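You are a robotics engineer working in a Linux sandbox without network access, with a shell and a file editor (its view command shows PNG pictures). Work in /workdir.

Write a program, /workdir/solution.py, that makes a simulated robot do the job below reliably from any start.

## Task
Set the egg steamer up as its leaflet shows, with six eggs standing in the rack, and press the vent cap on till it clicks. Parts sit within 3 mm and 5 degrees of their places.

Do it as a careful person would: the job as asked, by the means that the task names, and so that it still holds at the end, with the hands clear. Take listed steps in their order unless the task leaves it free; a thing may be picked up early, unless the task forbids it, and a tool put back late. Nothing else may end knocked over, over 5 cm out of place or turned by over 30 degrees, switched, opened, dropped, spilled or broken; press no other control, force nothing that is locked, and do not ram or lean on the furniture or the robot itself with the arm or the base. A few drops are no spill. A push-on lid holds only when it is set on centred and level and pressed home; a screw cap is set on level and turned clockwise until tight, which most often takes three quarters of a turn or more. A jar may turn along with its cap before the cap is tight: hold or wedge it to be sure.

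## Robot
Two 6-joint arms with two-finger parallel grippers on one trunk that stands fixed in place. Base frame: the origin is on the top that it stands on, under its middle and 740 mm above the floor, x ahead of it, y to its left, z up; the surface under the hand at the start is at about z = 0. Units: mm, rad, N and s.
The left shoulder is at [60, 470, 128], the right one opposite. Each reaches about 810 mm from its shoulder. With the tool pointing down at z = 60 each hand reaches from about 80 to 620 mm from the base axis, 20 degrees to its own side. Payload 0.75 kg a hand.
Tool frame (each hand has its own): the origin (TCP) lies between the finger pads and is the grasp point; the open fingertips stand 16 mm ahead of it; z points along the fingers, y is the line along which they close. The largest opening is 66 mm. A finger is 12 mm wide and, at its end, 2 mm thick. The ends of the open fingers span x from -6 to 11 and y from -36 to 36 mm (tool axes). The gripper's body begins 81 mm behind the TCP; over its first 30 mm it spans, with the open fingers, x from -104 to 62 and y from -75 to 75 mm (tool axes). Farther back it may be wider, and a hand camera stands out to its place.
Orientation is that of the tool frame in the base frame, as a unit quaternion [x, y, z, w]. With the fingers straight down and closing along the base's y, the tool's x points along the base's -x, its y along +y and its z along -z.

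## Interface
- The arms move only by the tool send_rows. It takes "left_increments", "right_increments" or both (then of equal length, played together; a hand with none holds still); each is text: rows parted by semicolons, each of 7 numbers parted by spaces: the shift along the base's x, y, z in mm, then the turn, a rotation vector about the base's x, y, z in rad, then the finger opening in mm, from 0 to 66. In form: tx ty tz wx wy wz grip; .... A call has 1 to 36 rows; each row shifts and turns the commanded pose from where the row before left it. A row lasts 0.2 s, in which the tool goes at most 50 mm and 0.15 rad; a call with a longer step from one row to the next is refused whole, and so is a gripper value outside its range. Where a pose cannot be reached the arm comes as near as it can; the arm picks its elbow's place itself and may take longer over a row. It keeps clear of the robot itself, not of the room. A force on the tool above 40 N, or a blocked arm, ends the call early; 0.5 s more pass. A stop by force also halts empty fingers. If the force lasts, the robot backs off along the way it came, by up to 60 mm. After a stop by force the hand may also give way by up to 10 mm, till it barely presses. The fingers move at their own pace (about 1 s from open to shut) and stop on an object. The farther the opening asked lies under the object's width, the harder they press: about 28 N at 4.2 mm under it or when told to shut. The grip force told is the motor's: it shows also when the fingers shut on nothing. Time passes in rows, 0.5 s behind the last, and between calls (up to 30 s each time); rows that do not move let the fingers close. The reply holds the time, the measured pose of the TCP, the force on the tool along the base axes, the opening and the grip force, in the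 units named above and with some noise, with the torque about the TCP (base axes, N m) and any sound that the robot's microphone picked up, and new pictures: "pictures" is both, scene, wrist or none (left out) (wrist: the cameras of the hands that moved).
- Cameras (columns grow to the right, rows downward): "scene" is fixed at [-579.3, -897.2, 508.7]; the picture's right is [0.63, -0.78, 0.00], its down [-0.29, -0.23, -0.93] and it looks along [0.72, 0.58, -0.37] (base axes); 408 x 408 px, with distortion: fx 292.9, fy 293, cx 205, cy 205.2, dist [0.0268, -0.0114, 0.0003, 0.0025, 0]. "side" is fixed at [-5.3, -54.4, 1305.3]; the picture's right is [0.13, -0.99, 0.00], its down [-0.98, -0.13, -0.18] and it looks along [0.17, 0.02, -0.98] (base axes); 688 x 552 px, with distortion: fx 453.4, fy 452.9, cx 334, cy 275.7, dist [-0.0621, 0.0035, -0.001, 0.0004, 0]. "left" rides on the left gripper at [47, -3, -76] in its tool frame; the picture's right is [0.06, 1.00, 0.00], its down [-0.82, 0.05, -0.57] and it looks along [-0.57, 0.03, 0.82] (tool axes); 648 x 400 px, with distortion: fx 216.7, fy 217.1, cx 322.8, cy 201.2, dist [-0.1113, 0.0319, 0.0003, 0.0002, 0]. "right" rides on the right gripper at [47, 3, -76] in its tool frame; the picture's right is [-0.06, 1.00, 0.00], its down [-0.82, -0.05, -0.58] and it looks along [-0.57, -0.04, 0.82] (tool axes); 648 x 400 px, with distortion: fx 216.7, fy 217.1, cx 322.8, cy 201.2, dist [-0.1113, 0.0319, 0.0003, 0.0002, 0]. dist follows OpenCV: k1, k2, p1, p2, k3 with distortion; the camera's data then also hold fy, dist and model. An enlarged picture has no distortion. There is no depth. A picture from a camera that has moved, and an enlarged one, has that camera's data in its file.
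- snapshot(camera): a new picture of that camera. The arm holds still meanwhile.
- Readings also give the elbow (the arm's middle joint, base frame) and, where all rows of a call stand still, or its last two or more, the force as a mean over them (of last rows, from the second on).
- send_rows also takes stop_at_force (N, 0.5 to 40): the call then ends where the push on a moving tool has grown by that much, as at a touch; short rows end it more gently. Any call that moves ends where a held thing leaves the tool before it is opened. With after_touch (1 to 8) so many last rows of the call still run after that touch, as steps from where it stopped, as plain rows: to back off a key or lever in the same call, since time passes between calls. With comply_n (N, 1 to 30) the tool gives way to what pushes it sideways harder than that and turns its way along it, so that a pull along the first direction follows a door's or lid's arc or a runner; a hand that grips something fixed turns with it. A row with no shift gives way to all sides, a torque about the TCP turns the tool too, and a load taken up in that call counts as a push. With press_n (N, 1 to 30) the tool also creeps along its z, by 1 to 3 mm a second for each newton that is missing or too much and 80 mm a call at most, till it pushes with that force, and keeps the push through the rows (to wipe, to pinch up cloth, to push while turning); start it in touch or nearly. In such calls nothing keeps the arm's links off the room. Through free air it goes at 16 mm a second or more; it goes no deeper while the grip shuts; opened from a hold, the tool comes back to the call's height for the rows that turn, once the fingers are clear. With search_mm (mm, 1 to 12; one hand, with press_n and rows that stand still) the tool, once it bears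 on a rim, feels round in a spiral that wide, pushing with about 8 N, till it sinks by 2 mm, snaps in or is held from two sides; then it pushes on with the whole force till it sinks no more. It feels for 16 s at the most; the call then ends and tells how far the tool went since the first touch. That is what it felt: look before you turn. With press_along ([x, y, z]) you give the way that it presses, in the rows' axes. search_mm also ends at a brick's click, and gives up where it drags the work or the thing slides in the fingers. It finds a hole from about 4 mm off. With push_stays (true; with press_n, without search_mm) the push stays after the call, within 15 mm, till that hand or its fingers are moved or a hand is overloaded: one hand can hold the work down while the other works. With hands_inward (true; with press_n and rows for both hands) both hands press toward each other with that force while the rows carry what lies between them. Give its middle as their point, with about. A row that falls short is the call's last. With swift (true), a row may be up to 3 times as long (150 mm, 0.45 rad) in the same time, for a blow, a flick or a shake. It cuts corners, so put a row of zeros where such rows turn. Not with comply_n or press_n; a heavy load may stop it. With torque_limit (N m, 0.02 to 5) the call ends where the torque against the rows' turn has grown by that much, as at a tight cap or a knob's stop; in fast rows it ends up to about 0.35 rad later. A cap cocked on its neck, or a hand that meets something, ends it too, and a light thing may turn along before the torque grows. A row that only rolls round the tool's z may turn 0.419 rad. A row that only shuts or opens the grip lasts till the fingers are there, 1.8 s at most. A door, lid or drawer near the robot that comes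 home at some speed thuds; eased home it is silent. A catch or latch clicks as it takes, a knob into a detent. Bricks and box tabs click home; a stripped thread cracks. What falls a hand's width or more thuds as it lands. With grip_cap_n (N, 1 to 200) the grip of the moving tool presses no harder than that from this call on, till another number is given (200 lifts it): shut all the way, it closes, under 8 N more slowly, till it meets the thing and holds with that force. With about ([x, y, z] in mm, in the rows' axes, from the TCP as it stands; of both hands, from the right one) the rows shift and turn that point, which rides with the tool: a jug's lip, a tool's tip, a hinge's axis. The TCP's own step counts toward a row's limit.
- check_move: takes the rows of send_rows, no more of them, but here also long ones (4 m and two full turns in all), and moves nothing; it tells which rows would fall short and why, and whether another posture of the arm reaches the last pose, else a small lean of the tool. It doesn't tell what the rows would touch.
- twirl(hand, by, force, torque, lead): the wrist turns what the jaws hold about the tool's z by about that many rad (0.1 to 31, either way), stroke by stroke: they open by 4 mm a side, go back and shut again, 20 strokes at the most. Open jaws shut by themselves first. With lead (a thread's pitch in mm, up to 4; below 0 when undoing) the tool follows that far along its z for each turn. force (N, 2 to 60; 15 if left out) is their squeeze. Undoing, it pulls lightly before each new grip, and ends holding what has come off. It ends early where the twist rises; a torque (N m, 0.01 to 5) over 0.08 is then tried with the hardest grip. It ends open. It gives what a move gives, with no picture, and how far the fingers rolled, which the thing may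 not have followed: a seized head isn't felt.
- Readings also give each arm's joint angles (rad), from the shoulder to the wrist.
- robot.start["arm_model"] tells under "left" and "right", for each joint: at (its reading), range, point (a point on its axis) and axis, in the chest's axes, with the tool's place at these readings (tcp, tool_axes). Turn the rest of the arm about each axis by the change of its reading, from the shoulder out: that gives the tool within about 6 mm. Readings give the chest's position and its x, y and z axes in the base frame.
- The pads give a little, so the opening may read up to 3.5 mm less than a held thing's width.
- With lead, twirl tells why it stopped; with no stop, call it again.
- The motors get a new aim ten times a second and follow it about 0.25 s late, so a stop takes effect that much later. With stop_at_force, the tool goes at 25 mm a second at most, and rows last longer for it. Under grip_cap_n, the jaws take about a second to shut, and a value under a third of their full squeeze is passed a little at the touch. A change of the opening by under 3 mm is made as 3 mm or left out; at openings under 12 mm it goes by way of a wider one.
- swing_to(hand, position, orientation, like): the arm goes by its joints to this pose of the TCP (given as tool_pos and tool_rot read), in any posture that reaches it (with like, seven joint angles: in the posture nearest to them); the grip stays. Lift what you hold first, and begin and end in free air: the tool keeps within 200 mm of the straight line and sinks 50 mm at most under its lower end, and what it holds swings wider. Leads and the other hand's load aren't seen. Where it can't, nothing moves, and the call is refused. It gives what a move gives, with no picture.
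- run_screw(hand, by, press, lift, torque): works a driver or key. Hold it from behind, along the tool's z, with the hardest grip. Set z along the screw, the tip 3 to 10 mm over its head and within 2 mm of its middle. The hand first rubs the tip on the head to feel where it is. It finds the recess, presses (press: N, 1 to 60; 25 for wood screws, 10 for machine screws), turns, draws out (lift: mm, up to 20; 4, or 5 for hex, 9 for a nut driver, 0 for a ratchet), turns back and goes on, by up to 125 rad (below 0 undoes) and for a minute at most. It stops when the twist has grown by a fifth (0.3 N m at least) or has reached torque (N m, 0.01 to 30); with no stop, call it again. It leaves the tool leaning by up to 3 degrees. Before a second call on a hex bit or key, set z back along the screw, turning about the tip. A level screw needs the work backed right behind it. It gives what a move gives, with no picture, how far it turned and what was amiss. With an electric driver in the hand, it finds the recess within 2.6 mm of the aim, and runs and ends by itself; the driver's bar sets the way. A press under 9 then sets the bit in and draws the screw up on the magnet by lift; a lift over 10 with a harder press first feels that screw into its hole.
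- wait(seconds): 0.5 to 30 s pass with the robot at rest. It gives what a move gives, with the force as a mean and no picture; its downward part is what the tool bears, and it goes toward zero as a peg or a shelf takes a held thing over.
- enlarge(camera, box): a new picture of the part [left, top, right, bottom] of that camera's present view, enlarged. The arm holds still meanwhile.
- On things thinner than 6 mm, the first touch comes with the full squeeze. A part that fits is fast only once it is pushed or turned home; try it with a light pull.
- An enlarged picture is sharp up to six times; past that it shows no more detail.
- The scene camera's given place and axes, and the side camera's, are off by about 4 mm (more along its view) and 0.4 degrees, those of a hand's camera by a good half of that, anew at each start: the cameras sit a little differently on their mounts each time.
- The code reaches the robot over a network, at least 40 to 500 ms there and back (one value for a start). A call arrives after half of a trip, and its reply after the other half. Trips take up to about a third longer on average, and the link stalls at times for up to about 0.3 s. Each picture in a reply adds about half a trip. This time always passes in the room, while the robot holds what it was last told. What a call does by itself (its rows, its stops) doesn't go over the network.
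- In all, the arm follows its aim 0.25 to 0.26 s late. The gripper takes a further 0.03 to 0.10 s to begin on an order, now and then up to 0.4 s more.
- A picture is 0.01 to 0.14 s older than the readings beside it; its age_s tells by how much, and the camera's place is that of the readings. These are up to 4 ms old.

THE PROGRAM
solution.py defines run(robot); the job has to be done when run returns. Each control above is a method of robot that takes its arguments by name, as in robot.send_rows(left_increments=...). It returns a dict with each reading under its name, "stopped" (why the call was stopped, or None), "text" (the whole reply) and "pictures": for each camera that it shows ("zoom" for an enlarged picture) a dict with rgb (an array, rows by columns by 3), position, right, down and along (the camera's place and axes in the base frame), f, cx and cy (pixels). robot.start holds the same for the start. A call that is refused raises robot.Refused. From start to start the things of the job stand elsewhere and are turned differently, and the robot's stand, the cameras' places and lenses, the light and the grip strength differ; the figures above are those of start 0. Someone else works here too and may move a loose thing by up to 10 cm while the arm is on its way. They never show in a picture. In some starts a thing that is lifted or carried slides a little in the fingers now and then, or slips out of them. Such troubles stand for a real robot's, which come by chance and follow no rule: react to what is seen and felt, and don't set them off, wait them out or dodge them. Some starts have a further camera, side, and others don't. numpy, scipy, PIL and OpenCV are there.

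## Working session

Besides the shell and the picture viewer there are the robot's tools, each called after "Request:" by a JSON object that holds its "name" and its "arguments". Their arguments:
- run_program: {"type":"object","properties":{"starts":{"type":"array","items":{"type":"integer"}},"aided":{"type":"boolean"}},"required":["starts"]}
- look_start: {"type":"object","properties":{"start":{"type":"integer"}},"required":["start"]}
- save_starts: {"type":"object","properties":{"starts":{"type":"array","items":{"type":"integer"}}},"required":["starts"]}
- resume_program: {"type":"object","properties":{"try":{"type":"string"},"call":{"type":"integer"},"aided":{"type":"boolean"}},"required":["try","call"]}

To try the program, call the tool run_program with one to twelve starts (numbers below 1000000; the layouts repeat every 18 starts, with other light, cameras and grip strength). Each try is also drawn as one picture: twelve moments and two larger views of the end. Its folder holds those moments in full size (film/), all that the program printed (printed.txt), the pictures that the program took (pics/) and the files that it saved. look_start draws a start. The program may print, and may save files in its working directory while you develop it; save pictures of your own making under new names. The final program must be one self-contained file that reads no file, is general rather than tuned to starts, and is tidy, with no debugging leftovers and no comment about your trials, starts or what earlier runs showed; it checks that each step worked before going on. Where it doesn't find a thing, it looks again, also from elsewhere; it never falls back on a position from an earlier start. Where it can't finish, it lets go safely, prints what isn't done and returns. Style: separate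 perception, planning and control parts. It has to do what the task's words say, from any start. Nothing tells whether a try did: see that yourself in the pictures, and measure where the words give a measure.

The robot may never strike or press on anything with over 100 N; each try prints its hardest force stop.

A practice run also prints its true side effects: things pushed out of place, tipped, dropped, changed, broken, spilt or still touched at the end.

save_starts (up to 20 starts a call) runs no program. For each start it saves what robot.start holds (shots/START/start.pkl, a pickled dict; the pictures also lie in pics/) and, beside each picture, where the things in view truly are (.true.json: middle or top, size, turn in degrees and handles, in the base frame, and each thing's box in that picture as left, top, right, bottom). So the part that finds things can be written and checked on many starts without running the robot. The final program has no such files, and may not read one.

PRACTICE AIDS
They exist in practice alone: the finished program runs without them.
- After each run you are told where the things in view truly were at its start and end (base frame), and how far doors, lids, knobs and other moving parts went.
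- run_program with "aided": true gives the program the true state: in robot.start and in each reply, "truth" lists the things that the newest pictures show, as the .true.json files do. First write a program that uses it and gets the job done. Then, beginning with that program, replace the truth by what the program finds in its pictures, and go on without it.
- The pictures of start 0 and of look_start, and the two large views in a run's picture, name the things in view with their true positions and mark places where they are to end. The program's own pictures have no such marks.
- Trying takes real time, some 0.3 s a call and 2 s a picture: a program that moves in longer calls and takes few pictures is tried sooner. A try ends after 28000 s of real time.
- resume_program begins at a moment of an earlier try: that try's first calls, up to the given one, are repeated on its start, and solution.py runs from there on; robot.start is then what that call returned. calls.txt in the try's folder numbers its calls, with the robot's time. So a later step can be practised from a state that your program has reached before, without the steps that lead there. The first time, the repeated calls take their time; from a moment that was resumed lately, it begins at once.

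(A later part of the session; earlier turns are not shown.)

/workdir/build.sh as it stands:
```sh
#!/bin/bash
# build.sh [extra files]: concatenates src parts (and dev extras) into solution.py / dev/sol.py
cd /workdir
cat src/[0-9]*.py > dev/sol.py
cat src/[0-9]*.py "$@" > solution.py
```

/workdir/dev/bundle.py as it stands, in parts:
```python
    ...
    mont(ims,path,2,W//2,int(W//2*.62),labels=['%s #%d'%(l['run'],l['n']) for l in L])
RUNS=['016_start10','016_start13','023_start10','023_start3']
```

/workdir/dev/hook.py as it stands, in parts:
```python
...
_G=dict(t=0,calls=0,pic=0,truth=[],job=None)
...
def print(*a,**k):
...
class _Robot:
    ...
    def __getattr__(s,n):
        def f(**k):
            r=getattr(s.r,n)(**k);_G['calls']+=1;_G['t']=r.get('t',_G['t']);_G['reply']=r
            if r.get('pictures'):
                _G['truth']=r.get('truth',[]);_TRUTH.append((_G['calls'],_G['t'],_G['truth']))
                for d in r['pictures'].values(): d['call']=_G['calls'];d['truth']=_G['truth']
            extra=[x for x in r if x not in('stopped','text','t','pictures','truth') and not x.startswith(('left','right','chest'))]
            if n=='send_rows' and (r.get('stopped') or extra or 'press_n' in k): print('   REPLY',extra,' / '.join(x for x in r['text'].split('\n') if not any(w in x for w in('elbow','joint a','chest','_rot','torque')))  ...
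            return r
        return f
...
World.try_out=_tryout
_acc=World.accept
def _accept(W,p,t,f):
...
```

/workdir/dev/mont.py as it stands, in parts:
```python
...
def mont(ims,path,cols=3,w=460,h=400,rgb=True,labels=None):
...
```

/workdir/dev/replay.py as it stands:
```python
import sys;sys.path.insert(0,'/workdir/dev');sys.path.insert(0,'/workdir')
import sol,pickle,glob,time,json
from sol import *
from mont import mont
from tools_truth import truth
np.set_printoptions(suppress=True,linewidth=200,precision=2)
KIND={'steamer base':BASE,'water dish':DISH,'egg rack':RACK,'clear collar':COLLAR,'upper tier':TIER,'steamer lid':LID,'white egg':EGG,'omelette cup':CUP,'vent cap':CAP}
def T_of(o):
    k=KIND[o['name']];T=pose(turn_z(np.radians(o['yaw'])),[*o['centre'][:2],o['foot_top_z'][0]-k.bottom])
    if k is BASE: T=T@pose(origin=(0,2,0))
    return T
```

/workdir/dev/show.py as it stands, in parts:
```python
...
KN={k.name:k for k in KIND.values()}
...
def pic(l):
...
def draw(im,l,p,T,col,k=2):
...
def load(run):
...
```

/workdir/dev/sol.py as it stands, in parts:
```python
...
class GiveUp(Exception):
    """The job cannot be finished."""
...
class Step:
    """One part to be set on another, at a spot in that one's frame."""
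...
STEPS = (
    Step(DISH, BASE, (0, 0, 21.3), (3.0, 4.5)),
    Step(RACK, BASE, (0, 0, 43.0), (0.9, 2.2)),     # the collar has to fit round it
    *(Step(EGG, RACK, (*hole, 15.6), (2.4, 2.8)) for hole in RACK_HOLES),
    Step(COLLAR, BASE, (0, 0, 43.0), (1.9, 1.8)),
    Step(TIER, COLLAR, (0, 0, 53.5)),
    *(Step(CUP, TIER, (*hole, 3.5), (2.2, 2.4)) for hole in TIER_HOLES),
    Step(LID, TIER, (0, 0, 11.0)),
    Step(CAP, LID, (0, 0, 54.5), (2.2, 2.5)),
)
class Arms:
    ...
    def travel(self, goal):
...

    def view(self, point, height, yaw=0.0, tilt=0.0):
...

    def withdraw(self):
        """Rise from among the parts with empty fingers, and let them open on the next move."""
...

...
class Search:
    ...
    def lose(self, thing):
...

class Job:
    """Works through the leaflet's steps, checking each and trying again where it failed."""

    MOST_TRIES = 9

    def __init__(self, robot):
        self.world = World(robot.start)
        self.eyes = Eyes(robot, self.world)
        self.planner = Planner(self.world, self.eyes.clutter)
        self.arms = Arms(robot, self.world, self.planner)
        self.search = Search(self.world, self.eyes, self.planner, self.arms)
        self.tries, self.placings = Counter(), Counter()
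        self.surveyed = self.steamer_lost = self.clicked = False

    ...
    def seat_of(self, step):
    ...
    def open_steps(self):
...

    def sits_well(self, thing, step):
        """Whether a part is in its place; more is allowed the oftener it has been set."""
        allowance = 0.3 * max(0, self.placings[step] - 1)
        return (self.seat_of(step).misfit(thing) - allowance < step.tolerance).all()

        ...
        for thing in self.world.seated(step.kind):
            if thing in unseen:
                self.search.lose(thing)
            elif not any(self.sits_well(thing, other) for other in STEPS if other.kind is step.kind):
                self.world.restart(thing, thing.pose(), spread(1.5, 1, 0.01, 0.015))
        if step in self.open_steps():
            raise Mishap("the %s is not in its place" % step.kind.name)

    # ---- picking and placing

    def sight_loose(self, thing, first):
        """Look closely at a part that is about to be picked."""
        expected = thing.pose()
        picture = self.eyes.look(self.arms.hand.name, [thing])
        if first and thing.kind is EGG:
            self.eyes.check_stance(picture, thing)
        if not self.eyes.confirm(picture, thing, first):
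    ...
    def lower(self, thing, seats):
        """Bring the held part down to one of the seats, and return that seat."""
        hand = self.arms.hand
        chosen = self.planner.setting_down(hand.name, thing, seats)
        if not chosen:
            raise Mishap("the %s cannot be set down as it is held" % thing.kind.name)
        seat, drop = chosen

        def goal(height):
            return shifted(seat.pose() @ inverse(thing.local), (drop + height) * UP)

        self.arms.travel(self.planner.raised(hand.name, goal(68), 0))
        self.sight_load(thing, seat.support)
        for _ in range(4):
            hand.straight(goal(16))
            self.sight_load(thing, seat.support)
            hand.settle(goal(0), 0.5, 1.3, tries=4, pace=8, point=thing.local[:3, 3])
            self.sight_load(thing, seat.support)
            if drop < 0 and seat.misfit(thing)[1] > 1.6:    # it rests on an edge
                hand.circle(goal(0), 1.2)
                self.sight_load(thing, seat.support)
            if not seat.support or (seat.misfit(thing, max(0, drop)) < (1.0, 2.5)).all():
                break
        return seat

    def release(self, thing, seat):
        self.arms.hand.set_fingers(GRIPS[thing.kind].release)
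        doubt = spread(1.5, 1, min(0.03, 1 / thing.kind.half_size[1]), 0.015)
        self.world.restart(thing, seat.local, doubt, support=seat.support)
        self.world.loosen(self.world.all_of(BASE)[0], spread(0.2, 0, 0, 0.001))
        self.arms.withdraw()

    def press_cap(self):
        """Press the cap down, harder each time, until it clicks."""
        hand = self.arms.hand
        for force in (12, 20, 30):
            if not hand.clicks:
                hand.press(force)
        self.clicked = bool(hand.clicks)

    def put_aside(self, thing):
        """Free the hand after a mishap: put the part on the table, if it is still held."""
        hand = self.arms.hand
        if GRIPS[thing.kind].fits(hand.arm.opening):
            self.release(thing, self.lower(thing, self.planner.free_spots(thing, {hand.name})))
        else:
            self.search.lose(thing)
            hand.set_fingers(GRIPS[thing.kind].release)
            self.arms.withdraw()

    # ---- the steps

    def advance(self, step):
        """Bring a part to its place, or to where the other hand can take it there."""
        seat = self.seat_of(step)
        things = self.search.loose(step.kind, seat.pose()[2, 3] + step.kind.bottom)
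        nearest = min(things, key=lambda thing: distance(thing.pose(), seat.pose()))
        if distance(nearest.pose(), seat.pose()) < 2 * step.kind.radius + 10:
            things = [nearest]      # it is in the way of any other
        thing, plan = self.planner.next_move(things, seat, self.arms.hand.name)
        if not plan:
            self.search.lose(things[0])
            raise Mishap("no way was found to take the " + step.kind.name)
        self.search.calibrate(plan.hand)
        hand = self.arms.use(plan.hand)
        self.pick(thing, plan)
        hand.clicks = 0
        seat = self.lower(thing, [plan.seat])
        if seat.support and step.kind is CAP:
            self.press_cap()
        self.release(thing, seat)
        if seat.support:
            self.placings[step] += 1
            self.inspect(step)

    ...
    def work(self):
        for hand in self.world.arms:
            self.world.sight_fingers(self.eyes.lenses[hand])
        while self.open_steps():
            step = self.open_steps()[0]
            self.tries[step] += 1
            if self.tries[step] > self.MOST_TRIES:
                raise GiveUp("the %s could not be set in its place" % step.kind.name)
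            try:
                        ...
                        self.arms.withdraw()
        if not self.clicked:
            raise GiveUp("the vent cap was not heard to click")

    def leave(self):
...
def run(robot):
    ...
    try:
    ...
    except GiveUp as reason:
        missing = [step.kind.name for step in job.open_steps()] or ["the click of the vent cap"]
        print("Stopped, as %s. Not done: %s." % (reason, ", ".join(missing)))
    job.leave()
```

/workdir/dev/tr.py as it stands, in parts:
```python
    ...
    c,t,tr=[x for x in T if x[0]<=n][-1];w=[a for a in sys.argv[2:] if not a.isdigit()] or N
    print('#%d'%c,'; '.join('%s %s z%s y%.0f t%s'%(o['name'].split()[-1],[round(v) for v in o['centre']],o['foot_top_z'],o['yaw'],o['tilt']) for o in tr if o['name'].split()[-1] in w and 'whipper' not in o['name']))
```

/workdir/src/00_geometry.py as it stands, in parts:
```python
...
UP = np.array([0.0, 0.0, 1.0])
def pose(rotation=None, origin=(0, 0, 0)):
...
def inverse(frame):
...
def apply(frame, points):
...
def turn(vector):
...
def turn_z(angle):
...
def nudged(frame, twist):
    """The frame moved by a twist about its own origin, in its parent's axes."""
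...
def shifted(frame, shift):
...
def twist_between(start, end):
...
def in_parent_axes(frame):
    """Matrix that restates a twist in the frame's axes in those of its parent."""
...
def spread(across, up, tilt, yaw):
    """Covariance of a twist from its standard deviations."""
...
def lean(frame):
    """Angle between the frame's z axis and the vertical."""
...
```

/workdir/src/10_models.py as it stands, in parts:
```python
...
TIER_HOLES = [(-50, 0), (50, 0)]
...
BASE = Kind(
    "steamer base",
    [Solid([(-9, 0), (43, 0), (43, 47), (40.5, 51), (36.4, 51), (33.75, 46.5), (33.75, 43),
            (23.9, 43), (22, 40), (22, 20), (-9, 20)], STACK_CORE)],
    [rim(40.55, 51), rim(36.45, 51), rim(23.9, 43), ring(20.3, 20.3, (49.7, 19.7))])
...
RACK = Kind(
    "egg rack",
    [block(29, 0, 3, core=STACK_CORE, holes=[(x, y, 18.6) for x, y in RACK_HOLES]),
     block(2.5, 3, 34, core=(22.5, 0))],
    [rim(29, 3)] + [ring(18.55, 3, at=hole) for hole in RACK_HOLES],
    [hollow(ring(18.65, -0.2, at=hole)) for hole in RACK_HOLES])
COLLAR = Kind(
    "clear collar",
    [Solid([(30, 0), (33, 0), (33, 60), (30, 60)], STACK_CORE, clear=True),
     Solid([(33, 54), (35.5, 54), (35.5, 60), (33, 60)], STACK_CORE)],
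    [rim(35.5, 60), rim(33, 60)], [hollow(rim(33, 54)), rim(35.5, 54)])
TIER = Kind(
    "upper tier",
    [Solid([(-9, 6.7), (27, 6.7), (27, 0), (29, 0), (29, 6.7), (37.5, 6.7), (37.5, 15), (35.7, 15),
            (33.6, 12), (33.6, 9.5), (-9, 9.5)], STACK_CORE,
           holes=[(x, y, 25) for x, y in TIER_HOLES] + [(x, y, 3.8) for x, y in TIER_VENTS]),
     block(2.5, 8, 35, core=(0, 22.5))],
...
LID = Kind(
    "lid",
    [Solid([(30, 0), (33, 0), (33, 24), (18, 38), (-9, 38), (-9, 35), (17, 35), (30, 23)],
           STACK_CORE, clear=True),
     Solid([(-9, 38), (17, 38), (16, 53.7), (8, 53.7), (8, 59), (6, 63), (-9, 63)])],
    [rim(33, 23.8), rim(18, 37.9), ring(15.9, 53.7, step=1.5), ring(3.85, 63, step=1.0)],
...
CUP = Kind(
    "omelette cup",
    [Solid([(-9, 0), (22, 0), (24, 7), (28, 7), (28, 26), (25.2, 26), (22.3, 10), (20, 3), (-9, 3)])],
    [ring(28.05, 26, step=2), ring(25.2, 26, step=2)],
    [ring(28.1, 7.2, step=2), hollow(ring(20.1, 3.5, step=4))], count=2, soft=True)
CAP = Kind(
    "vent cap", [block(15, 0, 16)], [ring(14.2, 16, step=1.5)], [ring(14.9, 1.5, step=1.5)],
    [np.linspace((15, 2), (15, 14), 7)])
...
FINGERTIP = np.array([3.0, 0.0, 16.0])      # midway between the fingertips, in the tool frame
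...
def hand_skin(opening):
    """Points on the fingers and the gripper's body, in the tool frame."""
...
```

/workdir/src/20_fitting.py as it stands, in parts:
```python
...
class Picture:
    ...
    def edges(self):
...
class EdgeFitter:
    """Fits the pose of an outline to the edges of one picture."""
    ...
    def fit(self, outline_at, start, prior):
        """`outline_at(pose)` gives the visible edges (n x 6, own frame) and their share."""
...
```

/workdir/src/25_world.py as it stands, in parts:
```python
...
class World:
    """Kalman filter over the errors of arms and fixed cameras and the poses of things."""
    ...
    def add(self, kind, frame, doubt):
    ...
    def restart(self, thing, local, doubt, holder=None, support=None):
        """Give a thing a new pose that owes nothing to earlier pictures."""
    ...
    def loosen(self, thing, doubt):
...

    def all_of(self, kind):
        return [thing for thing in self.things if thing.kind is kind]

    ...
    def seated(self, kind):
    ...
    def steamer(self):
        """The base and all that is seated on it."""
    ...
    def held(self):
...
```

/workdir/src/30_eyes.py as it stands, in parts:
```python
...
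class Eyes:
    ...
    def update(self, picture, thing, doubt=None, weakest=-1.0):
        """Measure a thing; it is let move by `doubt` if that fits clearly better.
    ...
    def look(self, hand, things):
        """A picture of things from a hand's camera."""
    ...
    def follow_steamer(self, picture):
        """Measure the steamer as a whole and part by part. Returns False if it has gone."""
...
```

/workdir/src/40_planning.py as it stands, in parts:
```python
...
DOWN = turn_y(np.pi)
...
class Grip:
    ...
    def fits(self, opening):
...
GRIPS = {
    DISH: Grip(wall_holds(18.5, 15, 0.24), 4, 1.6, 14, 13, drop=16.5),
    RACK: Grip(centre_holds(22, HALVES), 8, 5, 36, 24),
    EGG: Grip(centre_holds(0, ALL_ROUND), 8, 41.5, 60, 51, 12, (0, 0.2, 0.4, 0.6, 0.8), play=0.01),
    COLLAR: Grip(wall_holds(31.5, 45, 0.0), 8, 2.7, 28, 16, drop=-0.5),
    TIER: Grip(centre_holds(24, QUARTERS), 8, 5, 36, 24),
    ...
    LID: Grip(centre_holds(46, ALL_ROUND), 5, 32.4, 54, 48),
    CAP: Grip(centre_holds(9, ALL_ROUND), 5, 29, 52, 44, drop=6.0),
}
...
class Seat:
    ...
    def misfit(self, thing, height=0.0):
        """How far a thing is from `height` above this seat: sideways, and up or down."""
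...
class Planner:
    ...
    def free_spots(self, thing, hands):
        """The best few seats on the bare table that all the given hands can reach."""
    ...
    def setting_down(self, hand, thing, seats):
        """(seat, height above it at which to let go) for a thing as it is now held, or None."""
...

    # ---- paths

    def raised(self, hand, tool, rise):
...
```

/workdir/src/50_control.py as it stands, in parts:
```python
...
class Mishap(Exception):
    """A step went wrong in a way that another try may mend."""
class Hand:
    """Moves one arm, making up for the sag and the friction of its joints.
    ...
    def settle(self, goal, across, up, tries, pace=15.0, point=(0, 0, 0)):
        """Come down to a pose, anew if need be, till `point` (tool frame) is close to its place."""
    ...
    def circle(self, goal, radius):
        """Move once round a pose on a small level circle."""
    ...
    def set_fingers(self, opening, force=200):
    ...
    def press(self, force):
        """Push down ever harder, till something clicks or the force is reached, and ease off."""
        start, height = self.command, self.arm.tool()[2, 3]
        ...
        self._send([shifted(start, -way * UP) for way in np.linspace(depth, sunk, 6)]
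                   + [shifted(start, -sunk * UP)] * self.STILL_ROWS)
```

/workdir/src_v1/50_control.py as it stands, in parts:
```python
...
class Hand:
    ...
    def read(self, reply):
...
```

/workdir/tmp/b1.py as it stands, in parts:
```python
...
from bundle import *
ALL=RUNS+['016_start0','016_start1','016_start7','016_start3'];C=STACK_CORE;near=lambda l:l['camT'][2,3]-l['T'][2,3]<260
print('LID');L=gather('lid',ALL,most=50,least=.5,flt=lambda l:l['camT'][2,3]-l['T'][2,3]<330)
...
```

```bash
cd /workdir && cat > dev/ed.py <<'EOF'
def sub(path,a,b):
    s=open(path).read();assert s.count(a)==1,(path,a[:60],s.count(a));open(path,'w').write(s.replace(a,b))
def between(path,a,b,new):
    s=open(path).read();i=s.index(a);j=s.index(b,i) if b else len(s);open(path,'w').write(s[:i]+new+s[j:])
G,M,F,D,W,E,P,C,J=['/workdir/src/'+x+'.py' for x in '00_geometry 10_models 20_fitting 22_finding 25_world 30_eyes 40_planning 50_control 60_job'.split()]
EOF
python - <<'EOF'
import sys;sys.path.insert(0,'dev')
from ed import *
sub(J,'''    Step(TIER, COLLAR, (0, 0, 53.5)),
    *(Step(CUP, TIER, (*hole, 3.5), (2.2, 2.4)) for hole in TIER_HOLES),
    Step(LID, TIER, (0, 0, 11.0)),
    Step(CAP, LID, (0, 0, 54.5), (2.2, 2.5)),''','''    Step(TIER, COLLAR, (0, 0, 53.3)),
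    *(Step(CUP, TIER, (*hole, 3.8), (2.2, 2.4)) for hole in TIER_HOLES),
    Step(LID, TIER, (0, 0, 11.0)),
    Step(CAP, LID, (0, 0, 53.6)),''')
between(J,'    def sits_well(','    # ---- picking and placing','''    def sits_well(self, thing, allowance=0.0):
        """Whether a part is in one of its places; more is allowed the oftener it has been set."""
        if thing.kind is CAP:
            return self.clicked
        return any((self.seat_of(step).misfit(thing) - 0.3 * max(0, self.placings[step] - 1)
                    < np.add(step.tolerance, allowance)).all()
                   for step in STEPS if step.kind is thing.kind)

    def unseat(self, thing):
        self.world.restart(thing, thing.pose(), spread(1.5, 1, 0.01, 0.015))

    # ---- looking

    def sight_steamer(self, picture):
        if not self.eyes.follow_steamer(picture):
            self.steamer_lost = True
            raise Mishap("the steamer is not where it was")

    def sight_load(self, thing, support=None):
        """Check that a part is still held, and measure it together with what it is to go on."""
        hand, grip = self.arms.hand, GRIPS[thing.kind]
        if not grip.fits(hand.arm.opening):
            raise Mishap("the %s is no longer held" % thing.kind.name)
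        picture = self.eyes.look(hand.name, [thing, support or thing])
        self.world.loosen(thing, grip.doubt(thing.local, 0.4, 0.2 * grip.play))
        self.eyes.update(picture, thing, grip.doubt(thing.local, 4, 0.15))
        if support:
            self.sight_steamer(picture)

    def inspect(self, step):
        """Look at the parts of the kind just set. Those that sit badly count as loose again."""
        support, astray = self.seat_of(step).support, spread(6, 5, 0.08, 0.06)
        middle = support.pose()[:3, 3] + (step.spot[2] + step.kind.top) * UP
        unseen = self.world.seated(step.kind)
        for yaw in (0.0, 1.2):
            self.arms.view(middle, middle[2] + 165, yaw)
            picture = self.eyes.look(self.arms.hand.name, unseen + self.world.all_of(BASE))
            self.sight_steamer(picture)
            if step.kind in (CUP, CAP):
                self.eyes.update(picture, support, astray)
            unseen = [thing for thing in unseen if not self.eyes.update(picture, thing, astray)]
            if not unseen:
                break
        for thing in self.world.seated(step.kind):
            if thing in unseen and not self.clicked:
                self.search.lose(thing)
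            elif not self.sits_well(thing):
                self.unseat(thing)
        if step.kind in (CUP, CAP) and not self.sits_well(support, allowance=1.0):
            self.unseat(support)
        if step in self.open_steps():
            raise Mishap("the %s is not in its place" % step.kind.name)

''')
between(J,'    def release(','    # ---- the steps','''    def release(self, thing, seat):
        self.arms.hand.set_fingers(GRIPS[thing.kind].release)
        doubt = spread(1.5, 1, min(0.03, 1 / thing.kind.half_size[1]), 0.015)
        self.world.restart(thing, seat.local, doubt, support=seat.support)
        self.arms.withdraw()

    def put_aside(self, thing):
        """Free the hand after a mishap: put the part on the table, if it is still held."""
        hand = self.arms.hand
        if GRIPS[thing.kind].fits(hand.arm.opening):
            spots = self.planner.free_spots(thing, {hand.name})
            if self.planner.setting_down(hand.name, thing, spots):
                self.release(thing, self.lower(thing, spots))
                return
            self.arms.travel(self.planner.laying_down(hand.name, thing, spots))
        self.search.lose(thing)
        hand.set_fingers(GRIPS[thing.kind].release)
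        self.arms.withdraw()

''')
sub(J,'''        hand.clicks = 0
        seat = self.lower(thing, [plan.seat])
        if seat.support and step.kind is CAP:
            self.press_cap()
''','''        seat = self.lower(thing, [plan.seat])
        if seat.support and step.kind is CAP:
            self.clicked = hand.press(self.CAP_FORCE)
''')
sub(J,'''    MOST_TRIES = 9
''','''    MOST_TRIES = 9
    CAP_FORCE = 30.0
''')
sub(J,'''        if not self.clicked:
            raise GiveUp("the vent cap was not heard to click")
''','')
sub(J,'''        missing = [step.kind.name for step in job.open_steps()] or ["the click of the vent cap"]
''','''        missing = [step.kind.name for step in job.open_steps()]
''')
sub(J,'''            hand.settle(goal(0), 0.5, 1.3, tries=4, pace=8, point=thing.local[:3, 3])
            self.sight_load(thing, seat.support)
            if drop < 0 and seat.misfit(thing)[1] > 1.6:    # it rests on an edge
                hand.circle(goal(0), 1.2)
''','''            hand.settle(goal(0), 0.5, 1.3, tries=2 if drop < 0 else 4, pace=8, point=thing.local[:3, 3])
            self.world.jostle()
            self.sight_load(thing, seat.support)
            if drop < 0 and seat.misfit(thing)[1] > 1.6:    # it rests on an edge
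                hand.circle(goal(0), 1.8)
''')
sub(W,'''    def all_of(self, kind):''','''    def jostle(self):
        """Allow for the steamer, and the rack that lies loose in it, having been touched."""
        for thing in self.steamer():
            if thing.kind in (BASE, RACK):
                self.loosen(thing, spread(0.2, 0, 0, 0.0015))

    def all_of(self, kind):''')
sub(C,'''        """Push down ever harder, till something clicks or the force is reached, and ease off."""''',
'''        """Push down ever harder, up to a force, and ease off. Returns whether something clicked."""''')
sub(C,'''                   + [shifted(start, -sunk * UP)] * self.STILL_ROWS)
''','''                   + [shifted(start, -sunk * UP)] * self.STILL_ROWS)
        return self.clicked
''')
sub(P,'''    # ---- paths
''','''    def laying_down(self, hand, thing, seats):
        """A tool pose that lays a thing which hangs askew on the table, at the first seat if any."""
        arm = self.world.arms[hand]
        place = (seats[0].pose() if seats else thing.pose())[:3, 3]
        x, y = place[:2] - arm.linkage.shoulder[:2]
        tool = pose(turn_z(np.arctan2(y, x)) @ DOWN)
        points = apply(tool, np.vstack([apply(thing.local, thing.kind.skin), hand_skin(arm.opening)]))
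        middle = (tool @ thing.local)[:3, 3]
        return shifted(tool, np.r_[place[:2] - middle[:2], 2 - points[:, 2].min()])

    # ---- paths
''')
sub(P,"52, 44, drop=6.0)","52, 44, drop=7.0)")
H='/workdir/dev/hook.py'
sub(H,"_acc=World.accept","""_mt=World.measure_together
def _together(W,p,things,doubts):
    if p.n not in _PICS: _PICS[p.n]=dict(p.data,rgb=cv2.imencode('.jpg',p.rgb,[1,97])[1],truth=p.truth)
    for f in _mt(W,p,things,doubts):
        print('      #%d JOINT %d sc %.2f wk %.2f'%(p.n,len(things),f.score,f.weakest),f.twist[:3],np.degrees(f.twist[3:]));yield f
World.measure_together=_together
_press=Hand.press
def _pr(h,f):
    c=_G['calls'];T=h.arm.tool();r=_press(h,f);print('  PRESS',r,'calls',_G['calls']-c,twist_between(T,h.arm.tool())[:3],np.degrees(twist_between(T,h.arm.tool())[3:]));return r
Hand.press=_pr
_acc=World.accept""")
sub(H,"""print('   REPLY',extra,' / '.join(x for x in r['text'].split('\\n') if not any(w in x for w in('elbow','joint a','chest','_rot','torque'))) [:700])""",
"""print('   REPLY',r.get('stopped'),{x:r[x] for x in extra},r['left_contact_force'],r['right_contact_force'])""")
EOF
./build.sh dev/hook.py && python -c "import solution" && rm -f dev.txt
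```

```text
(no output)
```

Request:
{"name": "run_program", "arguments": {"starts": [3,10], "aided": true}}

```text
start 3: the program ran to its end; ended at 897 s after 375 calls; force stops 0; side effects: none; picture: runs/024_start3/film.png
truly, at the start (base frame, mm): steamer base middle [283.0, 0.0, 26.0], turned -90.0 degrees; water dish middle [260.0, 190.0, 10.0], turned 178.0 degrees; egg rack middle [446.0, 257.0, 17.0], turned -91.0 degrees; clear collar middle [248.0, -240.0, 30.0], turned 74.0 degrees; upper tier middle [434.0, -246.0, 18.0], turned -89.0 degrees; omelette cup middle [107.0, -337.0, 13.0], turned 95.0 degrees; omelette cup middle [313.0, -444.0, 13.0], turned 70.0 degrees; steamer lid middle [455.0, 0.0, 32.0], turned -90.0 degrees; white egg middle [295.0, 464.0, 36.0], turned 2.0 degrees; white egg middle [354.0, 466.0, 36.0], turned 2.0 degrees; white egg middle [529.0, 426.0, 28.0], turned -26.0 degrees; white egg middle [279.0, 294.0, 28.0], turned 87.0 degrees; white egg middle [105.0, 274.0, 28.0], turned -37.0 degrees; white egg middle [201.0, 298.0, 28.0], turned -159.0 degrees; vent cap middle [300.0, -523.0, 8.0], turned -33.0 degrees; steamer leaflet middle [639.0, 0.0, 133.0], turned -90.0 degrees
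truly, at the end (base frame, mm): steamer base middle [283.0, 0.0, 26.0], turned -90.0 degrees; water dish middle [285.0, 0.0, 31.0], turned -90.0 degrees; egg rack middle [284.0, 0.0, 60.0], turned -90.0 degrees; clear collar middle [284.0, -1.0, 73.0], turned 90.0 degrees; upper tier middle [284.0, -1.0, 114.0], turned -90.0 degrees; omelette cup middle [284.0, -51.0, 113.0], turned 134.0 degrees; omelette cup middle [284.0, 48.0, 113.0], turned -40.0 degrees; steamer lid middle [284.0, -2.0, 139.0], turned -90.0 degrees; white egg middle [255.0, -59.0, 61.0], turned 180.0 degrees; white egg middle [313.0, 59.0, 61.0], turned -180.0 degrees; white egg middle [255.0, 59.0, 63.0], turned 79.0 degrees; white egg middle [313.0, 0.0, 61.0], turned 90.0 degrees; white egg middle [313.0, -59.0, 62.0], turned -53.0 degrees; white egg middle [255.0, 0.0, 62.0], turned -121.0 degrees; vent cap middle [284.0, -2.0, 169.0], turned 118.0 degrees; whipper bowl middle [280.0, 695.0, 38.0], turned -90.0 degrees
Trying again, as the lid is not in its place.
The steamer is set up and its vent cap has clicked.
cpu 156 t 896 calls 375

start 10: the program ran to its end; ended at 1222 s after 603 calls; force stops 0; side effects: none; picture: runs/024_start10/film.png
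truly, at the start (base frame, mm): steamer base middle [243.0, 9.0, 26.0], turned 176.0 degrees; water dish middle [177.0, 214.0, 10.0], turned 87.0 degrees; egg rack middle [377.0, 225.0, 17.0], turned -103.0 degrees; clear collar middle [178.0, -212.0, 30.0], turned 1.0 degrees; upper tier middle [500.0, -364.0, 18.0], turned -20.0 degrees; omelette cup middle [277.0, -339.0, 13.0], turned -57.0 degrees; omelette cup middle [278.0, -483.0, 13.0], turned -52.0 degrees; steamer lid middle [450.0, -69.0, 32.0], turned -90.0 degrees; white egg middle [290.0, 443.0, 36.0], turned -2.0 degrees; white egg middle [349.0, 441.0, 36.0], turned -2.0 degrees; white egg middle [98.0, 327.0, 22.0], turned 41.0 degrees; white egg middle [287.0, 385.0, 36.0], turned -2.0 degrees; white egg middle [175.0, 394.0, 28.0], turned 15.0 degrees; white egg middle [414.0, 524.0, 28.0], turned -94.0 degrees; vent cap middle [202.0, -430.0, 8.0], turned 99.0 degrees; wooden egg stand middle [348.0, 412.0, 11.0], turned -2.0 degrees
truly, at the end (base frame, mm): steamer base middle [242.0, 8.0, 26.0], turned 176.0 degrees; water dish middle [242.0, 5.0, 31.0], turned 176.0 degrees; egg rack middle [241.0, 1.0, 60.0], turned -4.0 degrees; clear collar middle [241.0, 2.0, 77.0], turned -4.0 degrees; upper tier middle [500.0, -364.0, 18.0], turned -20.0 degrees; omelette cup middle [277.0, -339.0, 13.0], turned -57.0 degrees; omelette cup middle [278.0, -483.0, 13.0], turned -52.0 degrees; steamer lid middle [450.0, -69.0, 32.0], turned -90.0 degrees; white egg middle [302.0, 25.0, 61.0], turned -64.0 degrees; white egg middle [298.0, -33.0, 61.0], turned -124.0 degrees; white egg middle [180.0, -24.0, 61.0], turned -154.0 degrees; white egg middle [244.0, 30.0, 61.0], turned -34.0 degrees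; white egg middle [239.0, -28.0, 61.0], turned -34.0 degrees; white egg middle [185.0, 34.0, 61.0], turned -94.0 degrees; vent cap middle [202.0, -430.0, 8.0], turned 99.0 degrees; whipper bowl middle [280.0, 695.0, 38.0], turned -90.0 degrees
Trying again, as the clear collar is not in its place.
Trying again, as the clear collar is not in its place.
Trying again, as the clear collar is not in its place.
Trying again, as the clear collar is not in its place.
Trying again, as the clear collar is not in its place.
Trying again, as the clear collar is not in its place.
Trying again, as the clear collar is not in its place.
Trying again, as the clear collar is not in its place.
Trying again, as the clear collar is not in its place.
Stopped, as the clear collar could not be set in its place. Not done: clear collar, upper tier, omelette cup, omelette cup, lid, vent cap.
cpu 204 t 1222 calls 603
```

```bash
cd /workdir && cat > dev/hist.py <<'EOF'
"""hist.py run name [from to]: changes of a part's truth (relative to the base, in the base's axes, when near it)"""
import sys,glob,pickle,numpy as np
d=sorted(glob.glob(f'/workdir/runs/{sys.argv[1]}*'))[0];L,P,T=pickle.load(open(d+'/fits.pkl','rb'))
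a,b=(int(sys.argv[3]),int(sys.argv[4])) if len(sys.argv)>3 else (0,9999);last=None;out=[]
for c,t,tr in T:
    if a<=c<=b:
        s=sorted((*[round(v) for v in o['centre']],'y%.0f'%o['yaw'] if sys.argv[2] not in('egg','cup','cap') else '','t%s'%o['tilt']) for o in tr if o['name'].split()[-1]==sys.argv[2] and (sys.argv[2]!='egg' or 55<o['centre'][2]<66))
        if s and s!=last: out.append('#%d '%c+' '.join('(%d %d %d %s%s)'%x for x in s));last=s
print(('\n' if sys.argv[2]=='egg' else '; ').join(out))
EOF
python dev/hist.py 024_start10 rack 0 330; python dev/hist.py 024_start10 base 0 330; dev/lg 024_start10 0 330 'PLAN|Trying|SEATED (rack|dish|collar)|OFF|REPLY|misfit' | head -60; python dev/tr.py 024_start3 250 400 egg
```

```text
#3 (377 225 17 y-103t0); #55 (377 225 51 y-103t0); #57 (244 9 131 y-4t1); #59 (244 8 75 y-4t0); #61 (243 7 61 y-4t0); #65 (243 8 60 y-4t0); #80 (244 7 60 y-4t0); #101 (243 8 60 y-4t0); #124 (244 8 60 y-4t0); #184 (243 8 60 y-4t0); #207 (243 6 60 y-4t0); #209 (243 7 60 y-4t0); #211 (241 4 60 y-4t0); #292 (241 3 60 y-5t0); #322 (244 5 60 y-6t0); #326 (244 4 60 y-5t0)
#3 (243 9 26 y176t0)
 18 PLAN dish [178 216 0] left cost 13.6 tilt 0.24 
 42 misfit dish [0.9 0.3] [-0.1 0.8 16.6]
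 46 PLAN rack [380 224 0] left cost 2.0 tilt 0.00 
 61 misfit rack [0.3 0.2] [-0.2 -0.2 1]
 65 PLAN egg [291 385 30] left cost 7.6 tilt 0.00 
 80 misfit egg [0.2 0.1] [0.1 0.1 1.1]
 84 PLAN egg [177 392 26] left cost 5.0 tilt 0.00 
 101 misfit egg [0.2 0.6] [0.2 -0.1 0.4]
 105 PLAN egg [293 443 30] left cost 4.1 tilt 0.00 
 120 misfit egg [0.3 0.1] [0.3 0 1]
 124 PLAN egg [352 442 29] left cost 5.4 tilt 0.00 
 139 misfit egg [0.1 0.1] [0.1 0 1]
 143 PLAN egg [414 521 27] left cost 5.2 tilt 0.00 
 160 misfit egg [0.3 0.3] [-0.3 0.1 0.8]
 164 PLAN egg [98 329 22] left cost 24.6 tilt 0.74 
 180 misfit egg [0.1 0.9] [-0.1 0.1 3.1]
 184 PLAN collar [178 -213 0] right cost 5.8 tilt 0.00 
 207 misfit collar [1.6 2.5] [1.4 0.6 1.5]
 209 misfit collar [2.4 4.8] [1.1 1.9 3.4]
 214 misfit collar [5.5 8.5] [2.3 4.9 6.3]
 216 misfit collar [5.4 8.9] [2 4.9 6.6]
 221 misfit collar [2 10.8] [-1 1.5 9.4]
 223 misfit collar [3.6 9] [-0.8 2.7 7.1]
 228 misfit collar [1.7 9] [0.9 1.1 8.3]
 230 misfit collar [2.5 8.9] [1.1 1.8 8.1]
 234 OFF collar [4.1 1.2 2] [5.2 5.3] lean 1.9 yaw -1.0
 234 Trying again, as the collar is not in its place.
 235 PLAN collar [236 0 45] right cost 5.7 tilt 0.03 
 253 misfit collar [4.1 6.3] [-2.9 1.1 5.1]
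 255 misfit collar [2.4 6.3] [-1.2 1.8 5.2]
 260 misfit collar [2.5 6.5] [-0.9 1.3 5.3]
 262 misfit collar [2.7 6.3] [0.8 2.6 4.8]
 267 misfit collar [4 7.9] [2.7 0.7 6.2]
 269 misfit collar [3.2 4.4] [2.5 1.9 3.3]
 274 misfit collar [3.4 6.7] [-2.3 1.3 5.4]
 276 misfit collar [2.3 6.4] [-1.3 1.7 5.3]
 280 OFF collar [4.1 0 5.9] [5 11.8] lean 3.3 yaw 1.1
 280 Trying again, as the collar is not in its place.
 281 PLAN collar [235 4 49] right cost 5.3 tilt 0.06 
 299 misfit collar [3.6 8.1] [-0.4 3.3 6.6]
 301 misfit collar [3.5 8.5] [-0.4 3.2 6.7]
 306 misfit collar [3.7 8.6] [1 3.3 6.5]
 308 misfit collar [3.8 8] [0.4 3.4 6.1]
 313 misfit collar [2.6 10.6] [1.8 1.4 8.4]
 315 misfit collar [3.9 7.2] [0.9 3.5 5.6]
 320 misfit collar [0.6 8.4] [0.5 0.2 7.5]
 322 misfit collar [2.9 4.3] [-2 0 2.6]
 326 OFF collar [0.5 0.2 2.6] [0.8 5.2] lean 1.5 yaw 0.3
 326 Trying again, as the collar is not in its place.
 327 PLAN collar [242 5 45] right cost 5.7 tilt 0.03 
#249 egg [255, -59, 61] z[33.0, 90.0] y180 t0; egg [313, 59, 62] z[33.0, 90.0] y-180 t0; egg [255, 59, 63] z[35.0, 91.0] y79 t0; egg [313, 0, 61] z[33.0, 90.0] y90 t0; egg [313, -59, 62] z[34.0, 91.0] y-52 t1; egg [255, 0, 62] z[34.0, 90.0] y-123 t1
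#374 egg [255, -59, 61] z[34.0, 89.0] y180 t0; egg [313, 59, 61] z[33.0, 90.0] y-180 t0; egg [255, 59, 63] z[35.0, 91.0] y79 t0; egg [313, 0, 61] z[33.0, 89.0] y90 t0; egg [313, -59, 62] z[34.0, 91.0] y-53 t1; egg [255, 0, 62] z[34.0, 90.0] y-121 t1
```

```bash
cd /workdir && dev/lg 024_start10 192 216 | grep -v "dish" | head -90; python dev/hist.py 024_start10 collar 190 235
```

```text
 193 #193 right collar sc 0.84 wk 0.68 seen 0.52 [0.8 0.1 0.1] [0 -0.1 -0.1]
 193 #193 right collar wide sc 0.84 wk 0.68 seen 0.52 [0.8 0.1 0.1] [0 -0.3 -0.2]
 193 -> collar | err [0.9 0.2 -0.2] lean 0 tt 0 ye 0.1
 194 fingers (28,) 28.0 0.0
 196 #196 right collar sc 0.91 wk 0.77 seen 0.33 [0.3 0.3 0] [0 -0.1 0]
 196 -> collar | err [1 0.4 -0.2] lean 0 tt 0 ye 0.1
 197 settle 1.2/1.5 calls 1 [0.3 -0.1 -0.3] [0.1 0 0.3] F [-0.8, 0.2, 4.1]
 198 fingers (0, 200) 2.8 28.6
 200 #200 right collar held sc 0.92 wk 0.61 seen 0.13 [0.2 0.2 -0.3] [0 0 0]
 200 -> collar | err [1.3 0.2 1.5] lean 0 tt 2 ye 0.1
 202 #202 right collar held sc 0.90 wk 0.61 seen 0.13 [0.1 -0.1 -0.1] [0 0 0.1]
 202 -> collar | err [0.5 1.8 0.4] lean 0 tt 2 ye 0.3
 202 #202 JOINT 9 sc 0.80 wk 0.72 [-1.6 0.2 -1.7] [-0.1 0 -0.1]
 202 -> base | err [0.7 -0.4 -0.6] lean 0 tt 0 ye 0.1
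 204 #204 right collar held sc 0.87 wk 0.51 seen 0.13 [0.5 0.1 -0.2] [0.1 -0.4 -0.1]
 204 #204 right collar held wide sc 0.87 wk 0.54 seen 0.13 [1.8 0.4 -1] [0.5 -1.3 0]
 204 -> collar | err [1.3 1.3 0.8] lean 0 tt 2 ye -0.1
 204 #204 JOINT 9 sc 0.77 wk 0.71 [-0.9 0.1 -0.5] [0.1 0 -0.2]
 204 -> base | err [0.7 -0.6 -0.6] lean 0 tt 0 ye 0.1
 206 settle 0.5/1.3 calls 2 [0.8 0.3 1.4] [0.1 -0.3 0] F [1.6, 0.4, 6.1]
 207 #207 right collar held sc 0.88 wk 0.40 seen 0.12 [0.3 -0.2 0.1] [0.1 -0.2 0]
 207 #207 right collar held wide sc 0.87 wk 0.56 seen 0.13 [1 -0.8 -1] [-0.4 -0.4 0]
 207 -> collar | err [1.6 -0.2 -0.1] lean 1 tt 1 ye 0.1
 207 #207 JOINT 9 sc 0.68 wk 0.59 [-1 -1.6 -1.5] [0.2 -0.1 0]
 207 -> base | err [0.6 -1 -0.6] lean 0 tt 0 ye 0.1
 207 misfit collar [1.6 2.5] [1.4 0.6 1.5]
 209 #209 right collar held sc 0.90 wk 0.61 seen 0.12 [0.2 0.9 1.1] [0.9 -0.2 0]
 209 -> collar | err [2.6 0.6 2] lean 1 tt 1 ye -0.2
 209 #209 JOINT 9 sc 0.74 wk 0.67 [-0.6 -0.5 -0.9] [0.1 0 -0.1]
 209 -> base | err [0.5 -1.1 -0.6] lean 0 tt 0 ye 0.1
 209 misfit collar [2.4 4.8] [1.1 1.9 3.4]
 211 #211 right collar held sc 0.84 wk 0.37 seen 0.13 [0.1 0 -0.1] [-0.1 0.1 0]
 211 #211 right collar held wide sc 0.75 wk 0.18 seen 0.11 [-6.4 0.3 -0.4] [-2.3 6.6 -0.2]
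 211 -> collar | err [2 1 2.1] lean 1 tt 3 ye 0.1
 211 #211 JOINT 9 sc 0.49 wk 0.40 [-0.9 -2.2 -1.5] [0.1 -0.1 0.1]
 211 #211 JOINT 9 sc 0.72 wk 0.66 [-1.8 -4.2 0.1] [0 0 -0.4]
 211 -> base | err [-1.2 -5.1 -0.6] lean 0 tt 0 ye -0.3
 213 settle 0.5/1.3 calls 2 [2.2 4.5 7] [1.2 -0.3 -0.1] F [1.6, 5.4, 9.0]
 214 #214 right collar held sc 0.89 wk 0.61 seen 0.13 [0.4 0.1 -0.1] [0.1 -0.2 0]
 214 -> collar | err [3.3 0.2 2.3] lean 1 tt 1 ye -0.4
 214 #214 JOINT 9 sc 0.69 wk 0.63 [-0.1 -0.2 0.3] [0 0 -0.1]
 214 -> base | err [-1.3 -5.2 -0.6] lean 0 tt 0 ye -0.3
 214 misfit collar [5.5 8.5] [2.3 4.9 6.3]
 216 #216 right collar held sc 0.86 wk 0.55 seen 0.12 [0.1 0.2 0.3] [0.3 -0.2 0.1]
 216 #216 right collar held wide sc 0.77 wk 0.36 seen 0.11 [-7.8 0.5 1.4] [-1.8 10.2 -0.1]
 216 -> collar | err [2.9 1.1 1.4] lean 2 tt 1 ye -0.2
 216 #216 JOINT 9 sc 0.70 wk 0.64 [-0.2 0.1 0] [0.1 0 0]
 216 -> base | err [-1.3 -5.2 -0.6] lean 0 tt 0 ye -0.3
 216 misfit collar [5.4 8.9] [2 4.9 6.6]
#191 (178 -212 30 y1t0); #200 (178 -212 62 y1t2); #202 (242 5 141 y-4t2); #204 (243 6 86 y-4t2); #207 (243 7 74 y-4t1); #209 (242 7 74 y-4t1); #211 (241 4 83 y-4t3); #214 (241 6 77 y-4t1); #216 (241 5 78 y-4t1); #218 (237 -3 82 y-4t4); #221 (238 3 81 y-4t1); #223 (239 5 79 y-3t1); #225 (237 -1 82 y-4t4); #228 (240 2 79 y-5t2); #230 (240 3 79 y-5t2); #234 (240 1 79 y-4t2)
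```

```bash
cd /workdir && python dev/show.py 024_start10 202 204 207 211
```

```text
(no output)
```

View /workdir/tmp/m0.png

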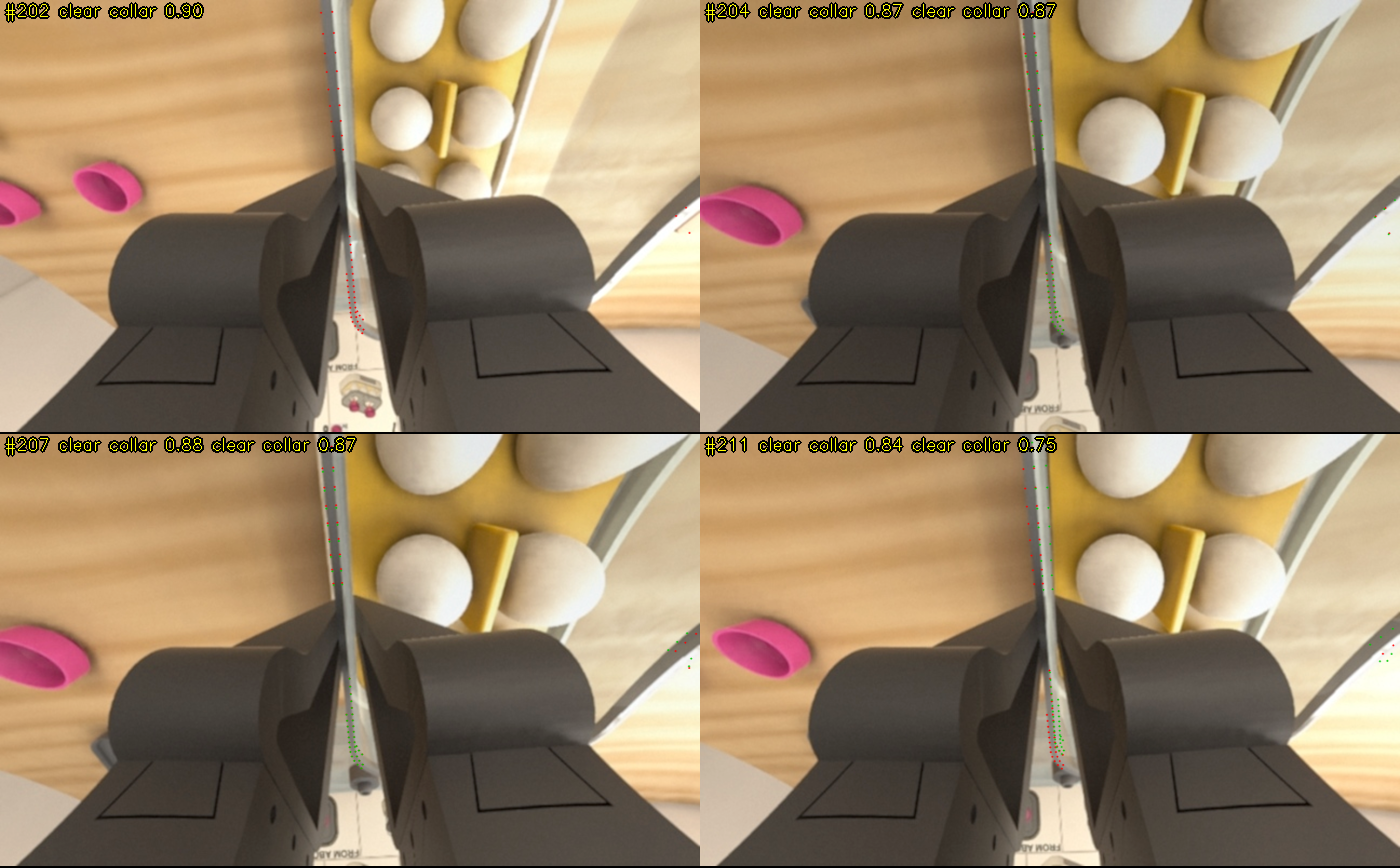

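```bash
cd /workdir && cat > tmp/b3.py <<'EOF'
import sys;sys.path.insert(0,'/workdir/dev')
from bundle import *
kind=sys.argv[1];K=KN[kind];ims=[];k0=float(sys.argv[2])
for run in('016_start10','016_start13','016_start1_','016_start3','023_start10','023_start3','024_start3','024_start10'):
  try: LL=load(run.rstrip('_')+'/' if run.endswith('_') else run)
  except Exception: continue
  prev=False;cnt=0
  for l in LL:
    if l['kind']!=kind: continue
    if l['held'] and not prev and cnt<2:
        cnt+=1;p=pic(l);tool=l['tool'];pin=apply(tool,FINGERTIP-GRIPS[K].depth*UP);T=l['T0'];r=apply(T,(0,0,K.top/2))-pin
        Tg=pose(origin=pin)@pose(turn(k0*np.cross(r,-UP)))@pose(origin=-pin)@T
        A=in_parent_axes(tool);S=A@GRIPS[K].doubt(inverse(tool)@Tg,1.0,.02)@A.T
        f=EdgeFitter(p,l['camT']).fit(lambda at:edges(l,p,at),Tg,S+EdgeFitter.FLOOR);B=nudged(Tg,f.twist)
        o=[o for o in l['pic']['truth'] if KIND.get(o['name']) is K][0];e=lambda X:apply(X,(0,0,K.top/2))-o['centre']
        print(run,l['n'],'lever %.0f'%np.hypot(*r[:2]),'tt',o['tilt'],'h',np.diff(o['foot_top_z']),'old %.1f'%np.degrees(lean(l['T'])),e(l['T']),'new %.1f'%np.degrees(lean(B)),e(B),'sc %.2f %.2f seen %.2f'%(f.score,f.weakest,f.seen))
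        im=cv2.resize(p.rgb,None,fx=2,fy=2,interpolation=cv2.INTER_CUBIC);draw(im,l,p,B,(255,0,0));ims.append(im)
    prev=l['held']
mont(ims[-6::2][:2]+ims[:2],'/workdir/tmp/m0.png',2,700,434)
EOF
python tmp/b3.py 'water dish' 0.0 ; python tmp/b3.py 'clear collar' 0.0005
```

```text
016_start10 34 lever 53 tt 1 h [20.] old 0.6 [ 2.37 -3.1  -0.55] new 0.5 [ 2.42 -2.95 -0.5 ] sc 0.71 0.59 seen 0.33
016_start13 76 lever 52 tt 2 h [24.] old 1.0 [ 0.87 -0.7  -0.54] new 1.2 [ 1.02 -1.05 -0.36] sc 0.76 0.62 seen 0.35
016_start3 87 lever 52 tt 2 h [23.] old 2.4 [ 2.69  0.14 -0.38] new 2.0 [ 1.19  0.89 -0.29] sc 0.63 0.27 seen 0.28
023_start10 32 lever 52 tt 1 h [21.] old 1.0 [ 2.4  -2.35 -0.87] new 0.8 [ 2.46 -2.19 -0.76] sc 0.71 0.60 seen 0.33
023_start3 72 lever 53 tt 2 h [23.] old 1.6 [ 1.4  -0.2  -0.92] new 1.5 [ 1.64 -0.03 -0.79] sc 0.67 0.59 seen 0.31
024_start3 34 lever 52 tt 1 h [22.] old 1.0 [ 1.34  0.01 -0.39] new 0.9 [ 1.4   0.03 -0.44] sc 0.68 0.55 seen 0.30
024_start10 33 lever 52 tt 1 h [21.] old 0.8 [ 2.01 -1.7  -0.37] new 0.8 [ 2.01 -1.68 -0.39] sc 0.71 0.57 seen 0.33
016_start10 295 lever 66 tt 3 h [68.] old 1.5 [0.57 0.2  2.03] new 1.1 [0.59 0.63 2.  ] sc 0.88 0.62 seen 0.14
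016_start13 398 lever 66 tt 2 h [66.] old 2.1 [ 5.62  0.02 -0.32] new 2.2 [ 5.48  0.09 -0.14] sc 0.90 0.77 seen 0.16
023_start10 87 lever 65 tt 3 h [67.] old 2.7 [ 1.58  0.19 -1.07] new 2.7 [ 1.66  0.45 -0.89] sc 0.88 0.66 seen 0.15
023_start3 127 lever 65 tt 2 h [65.] old 2.6 [1.99 0.66 0.22] new 2.7 [1.84 0.48 0.57] sc 0.61 0.42 seen 0.18
023_start3 181 lever 65 tt 2 h [68.] old 1.6 [ 2.51 -1.32 -1.55] new 2.0 [ 2.5  -1.41 -1.19] sc 0.81 0.66 seen 0.17
024_start3 224 lever 65 tt 2 h [66.] old 1.8 [ 1.4   0.03 -0.41] new 1.9 [ 1.31 -0.06 -0.27] sc 0.69 0.48 seen 0.18
024_start10 200 lever 66 tt 2 h [65.] old 0.0 [1.3  0.21 1.47] new 2.0 [ 1.22 -0.83 -0.57] sc 0.91 0.67 seen 0.14
024_start10 246 lever 66 tt 3 h [69.] old 3.1 [-0.58 -0.3  -1.84] new 3.2 [-0.76 -0.31 -1.73] sc 0.87 0.54 seen 0.13
```

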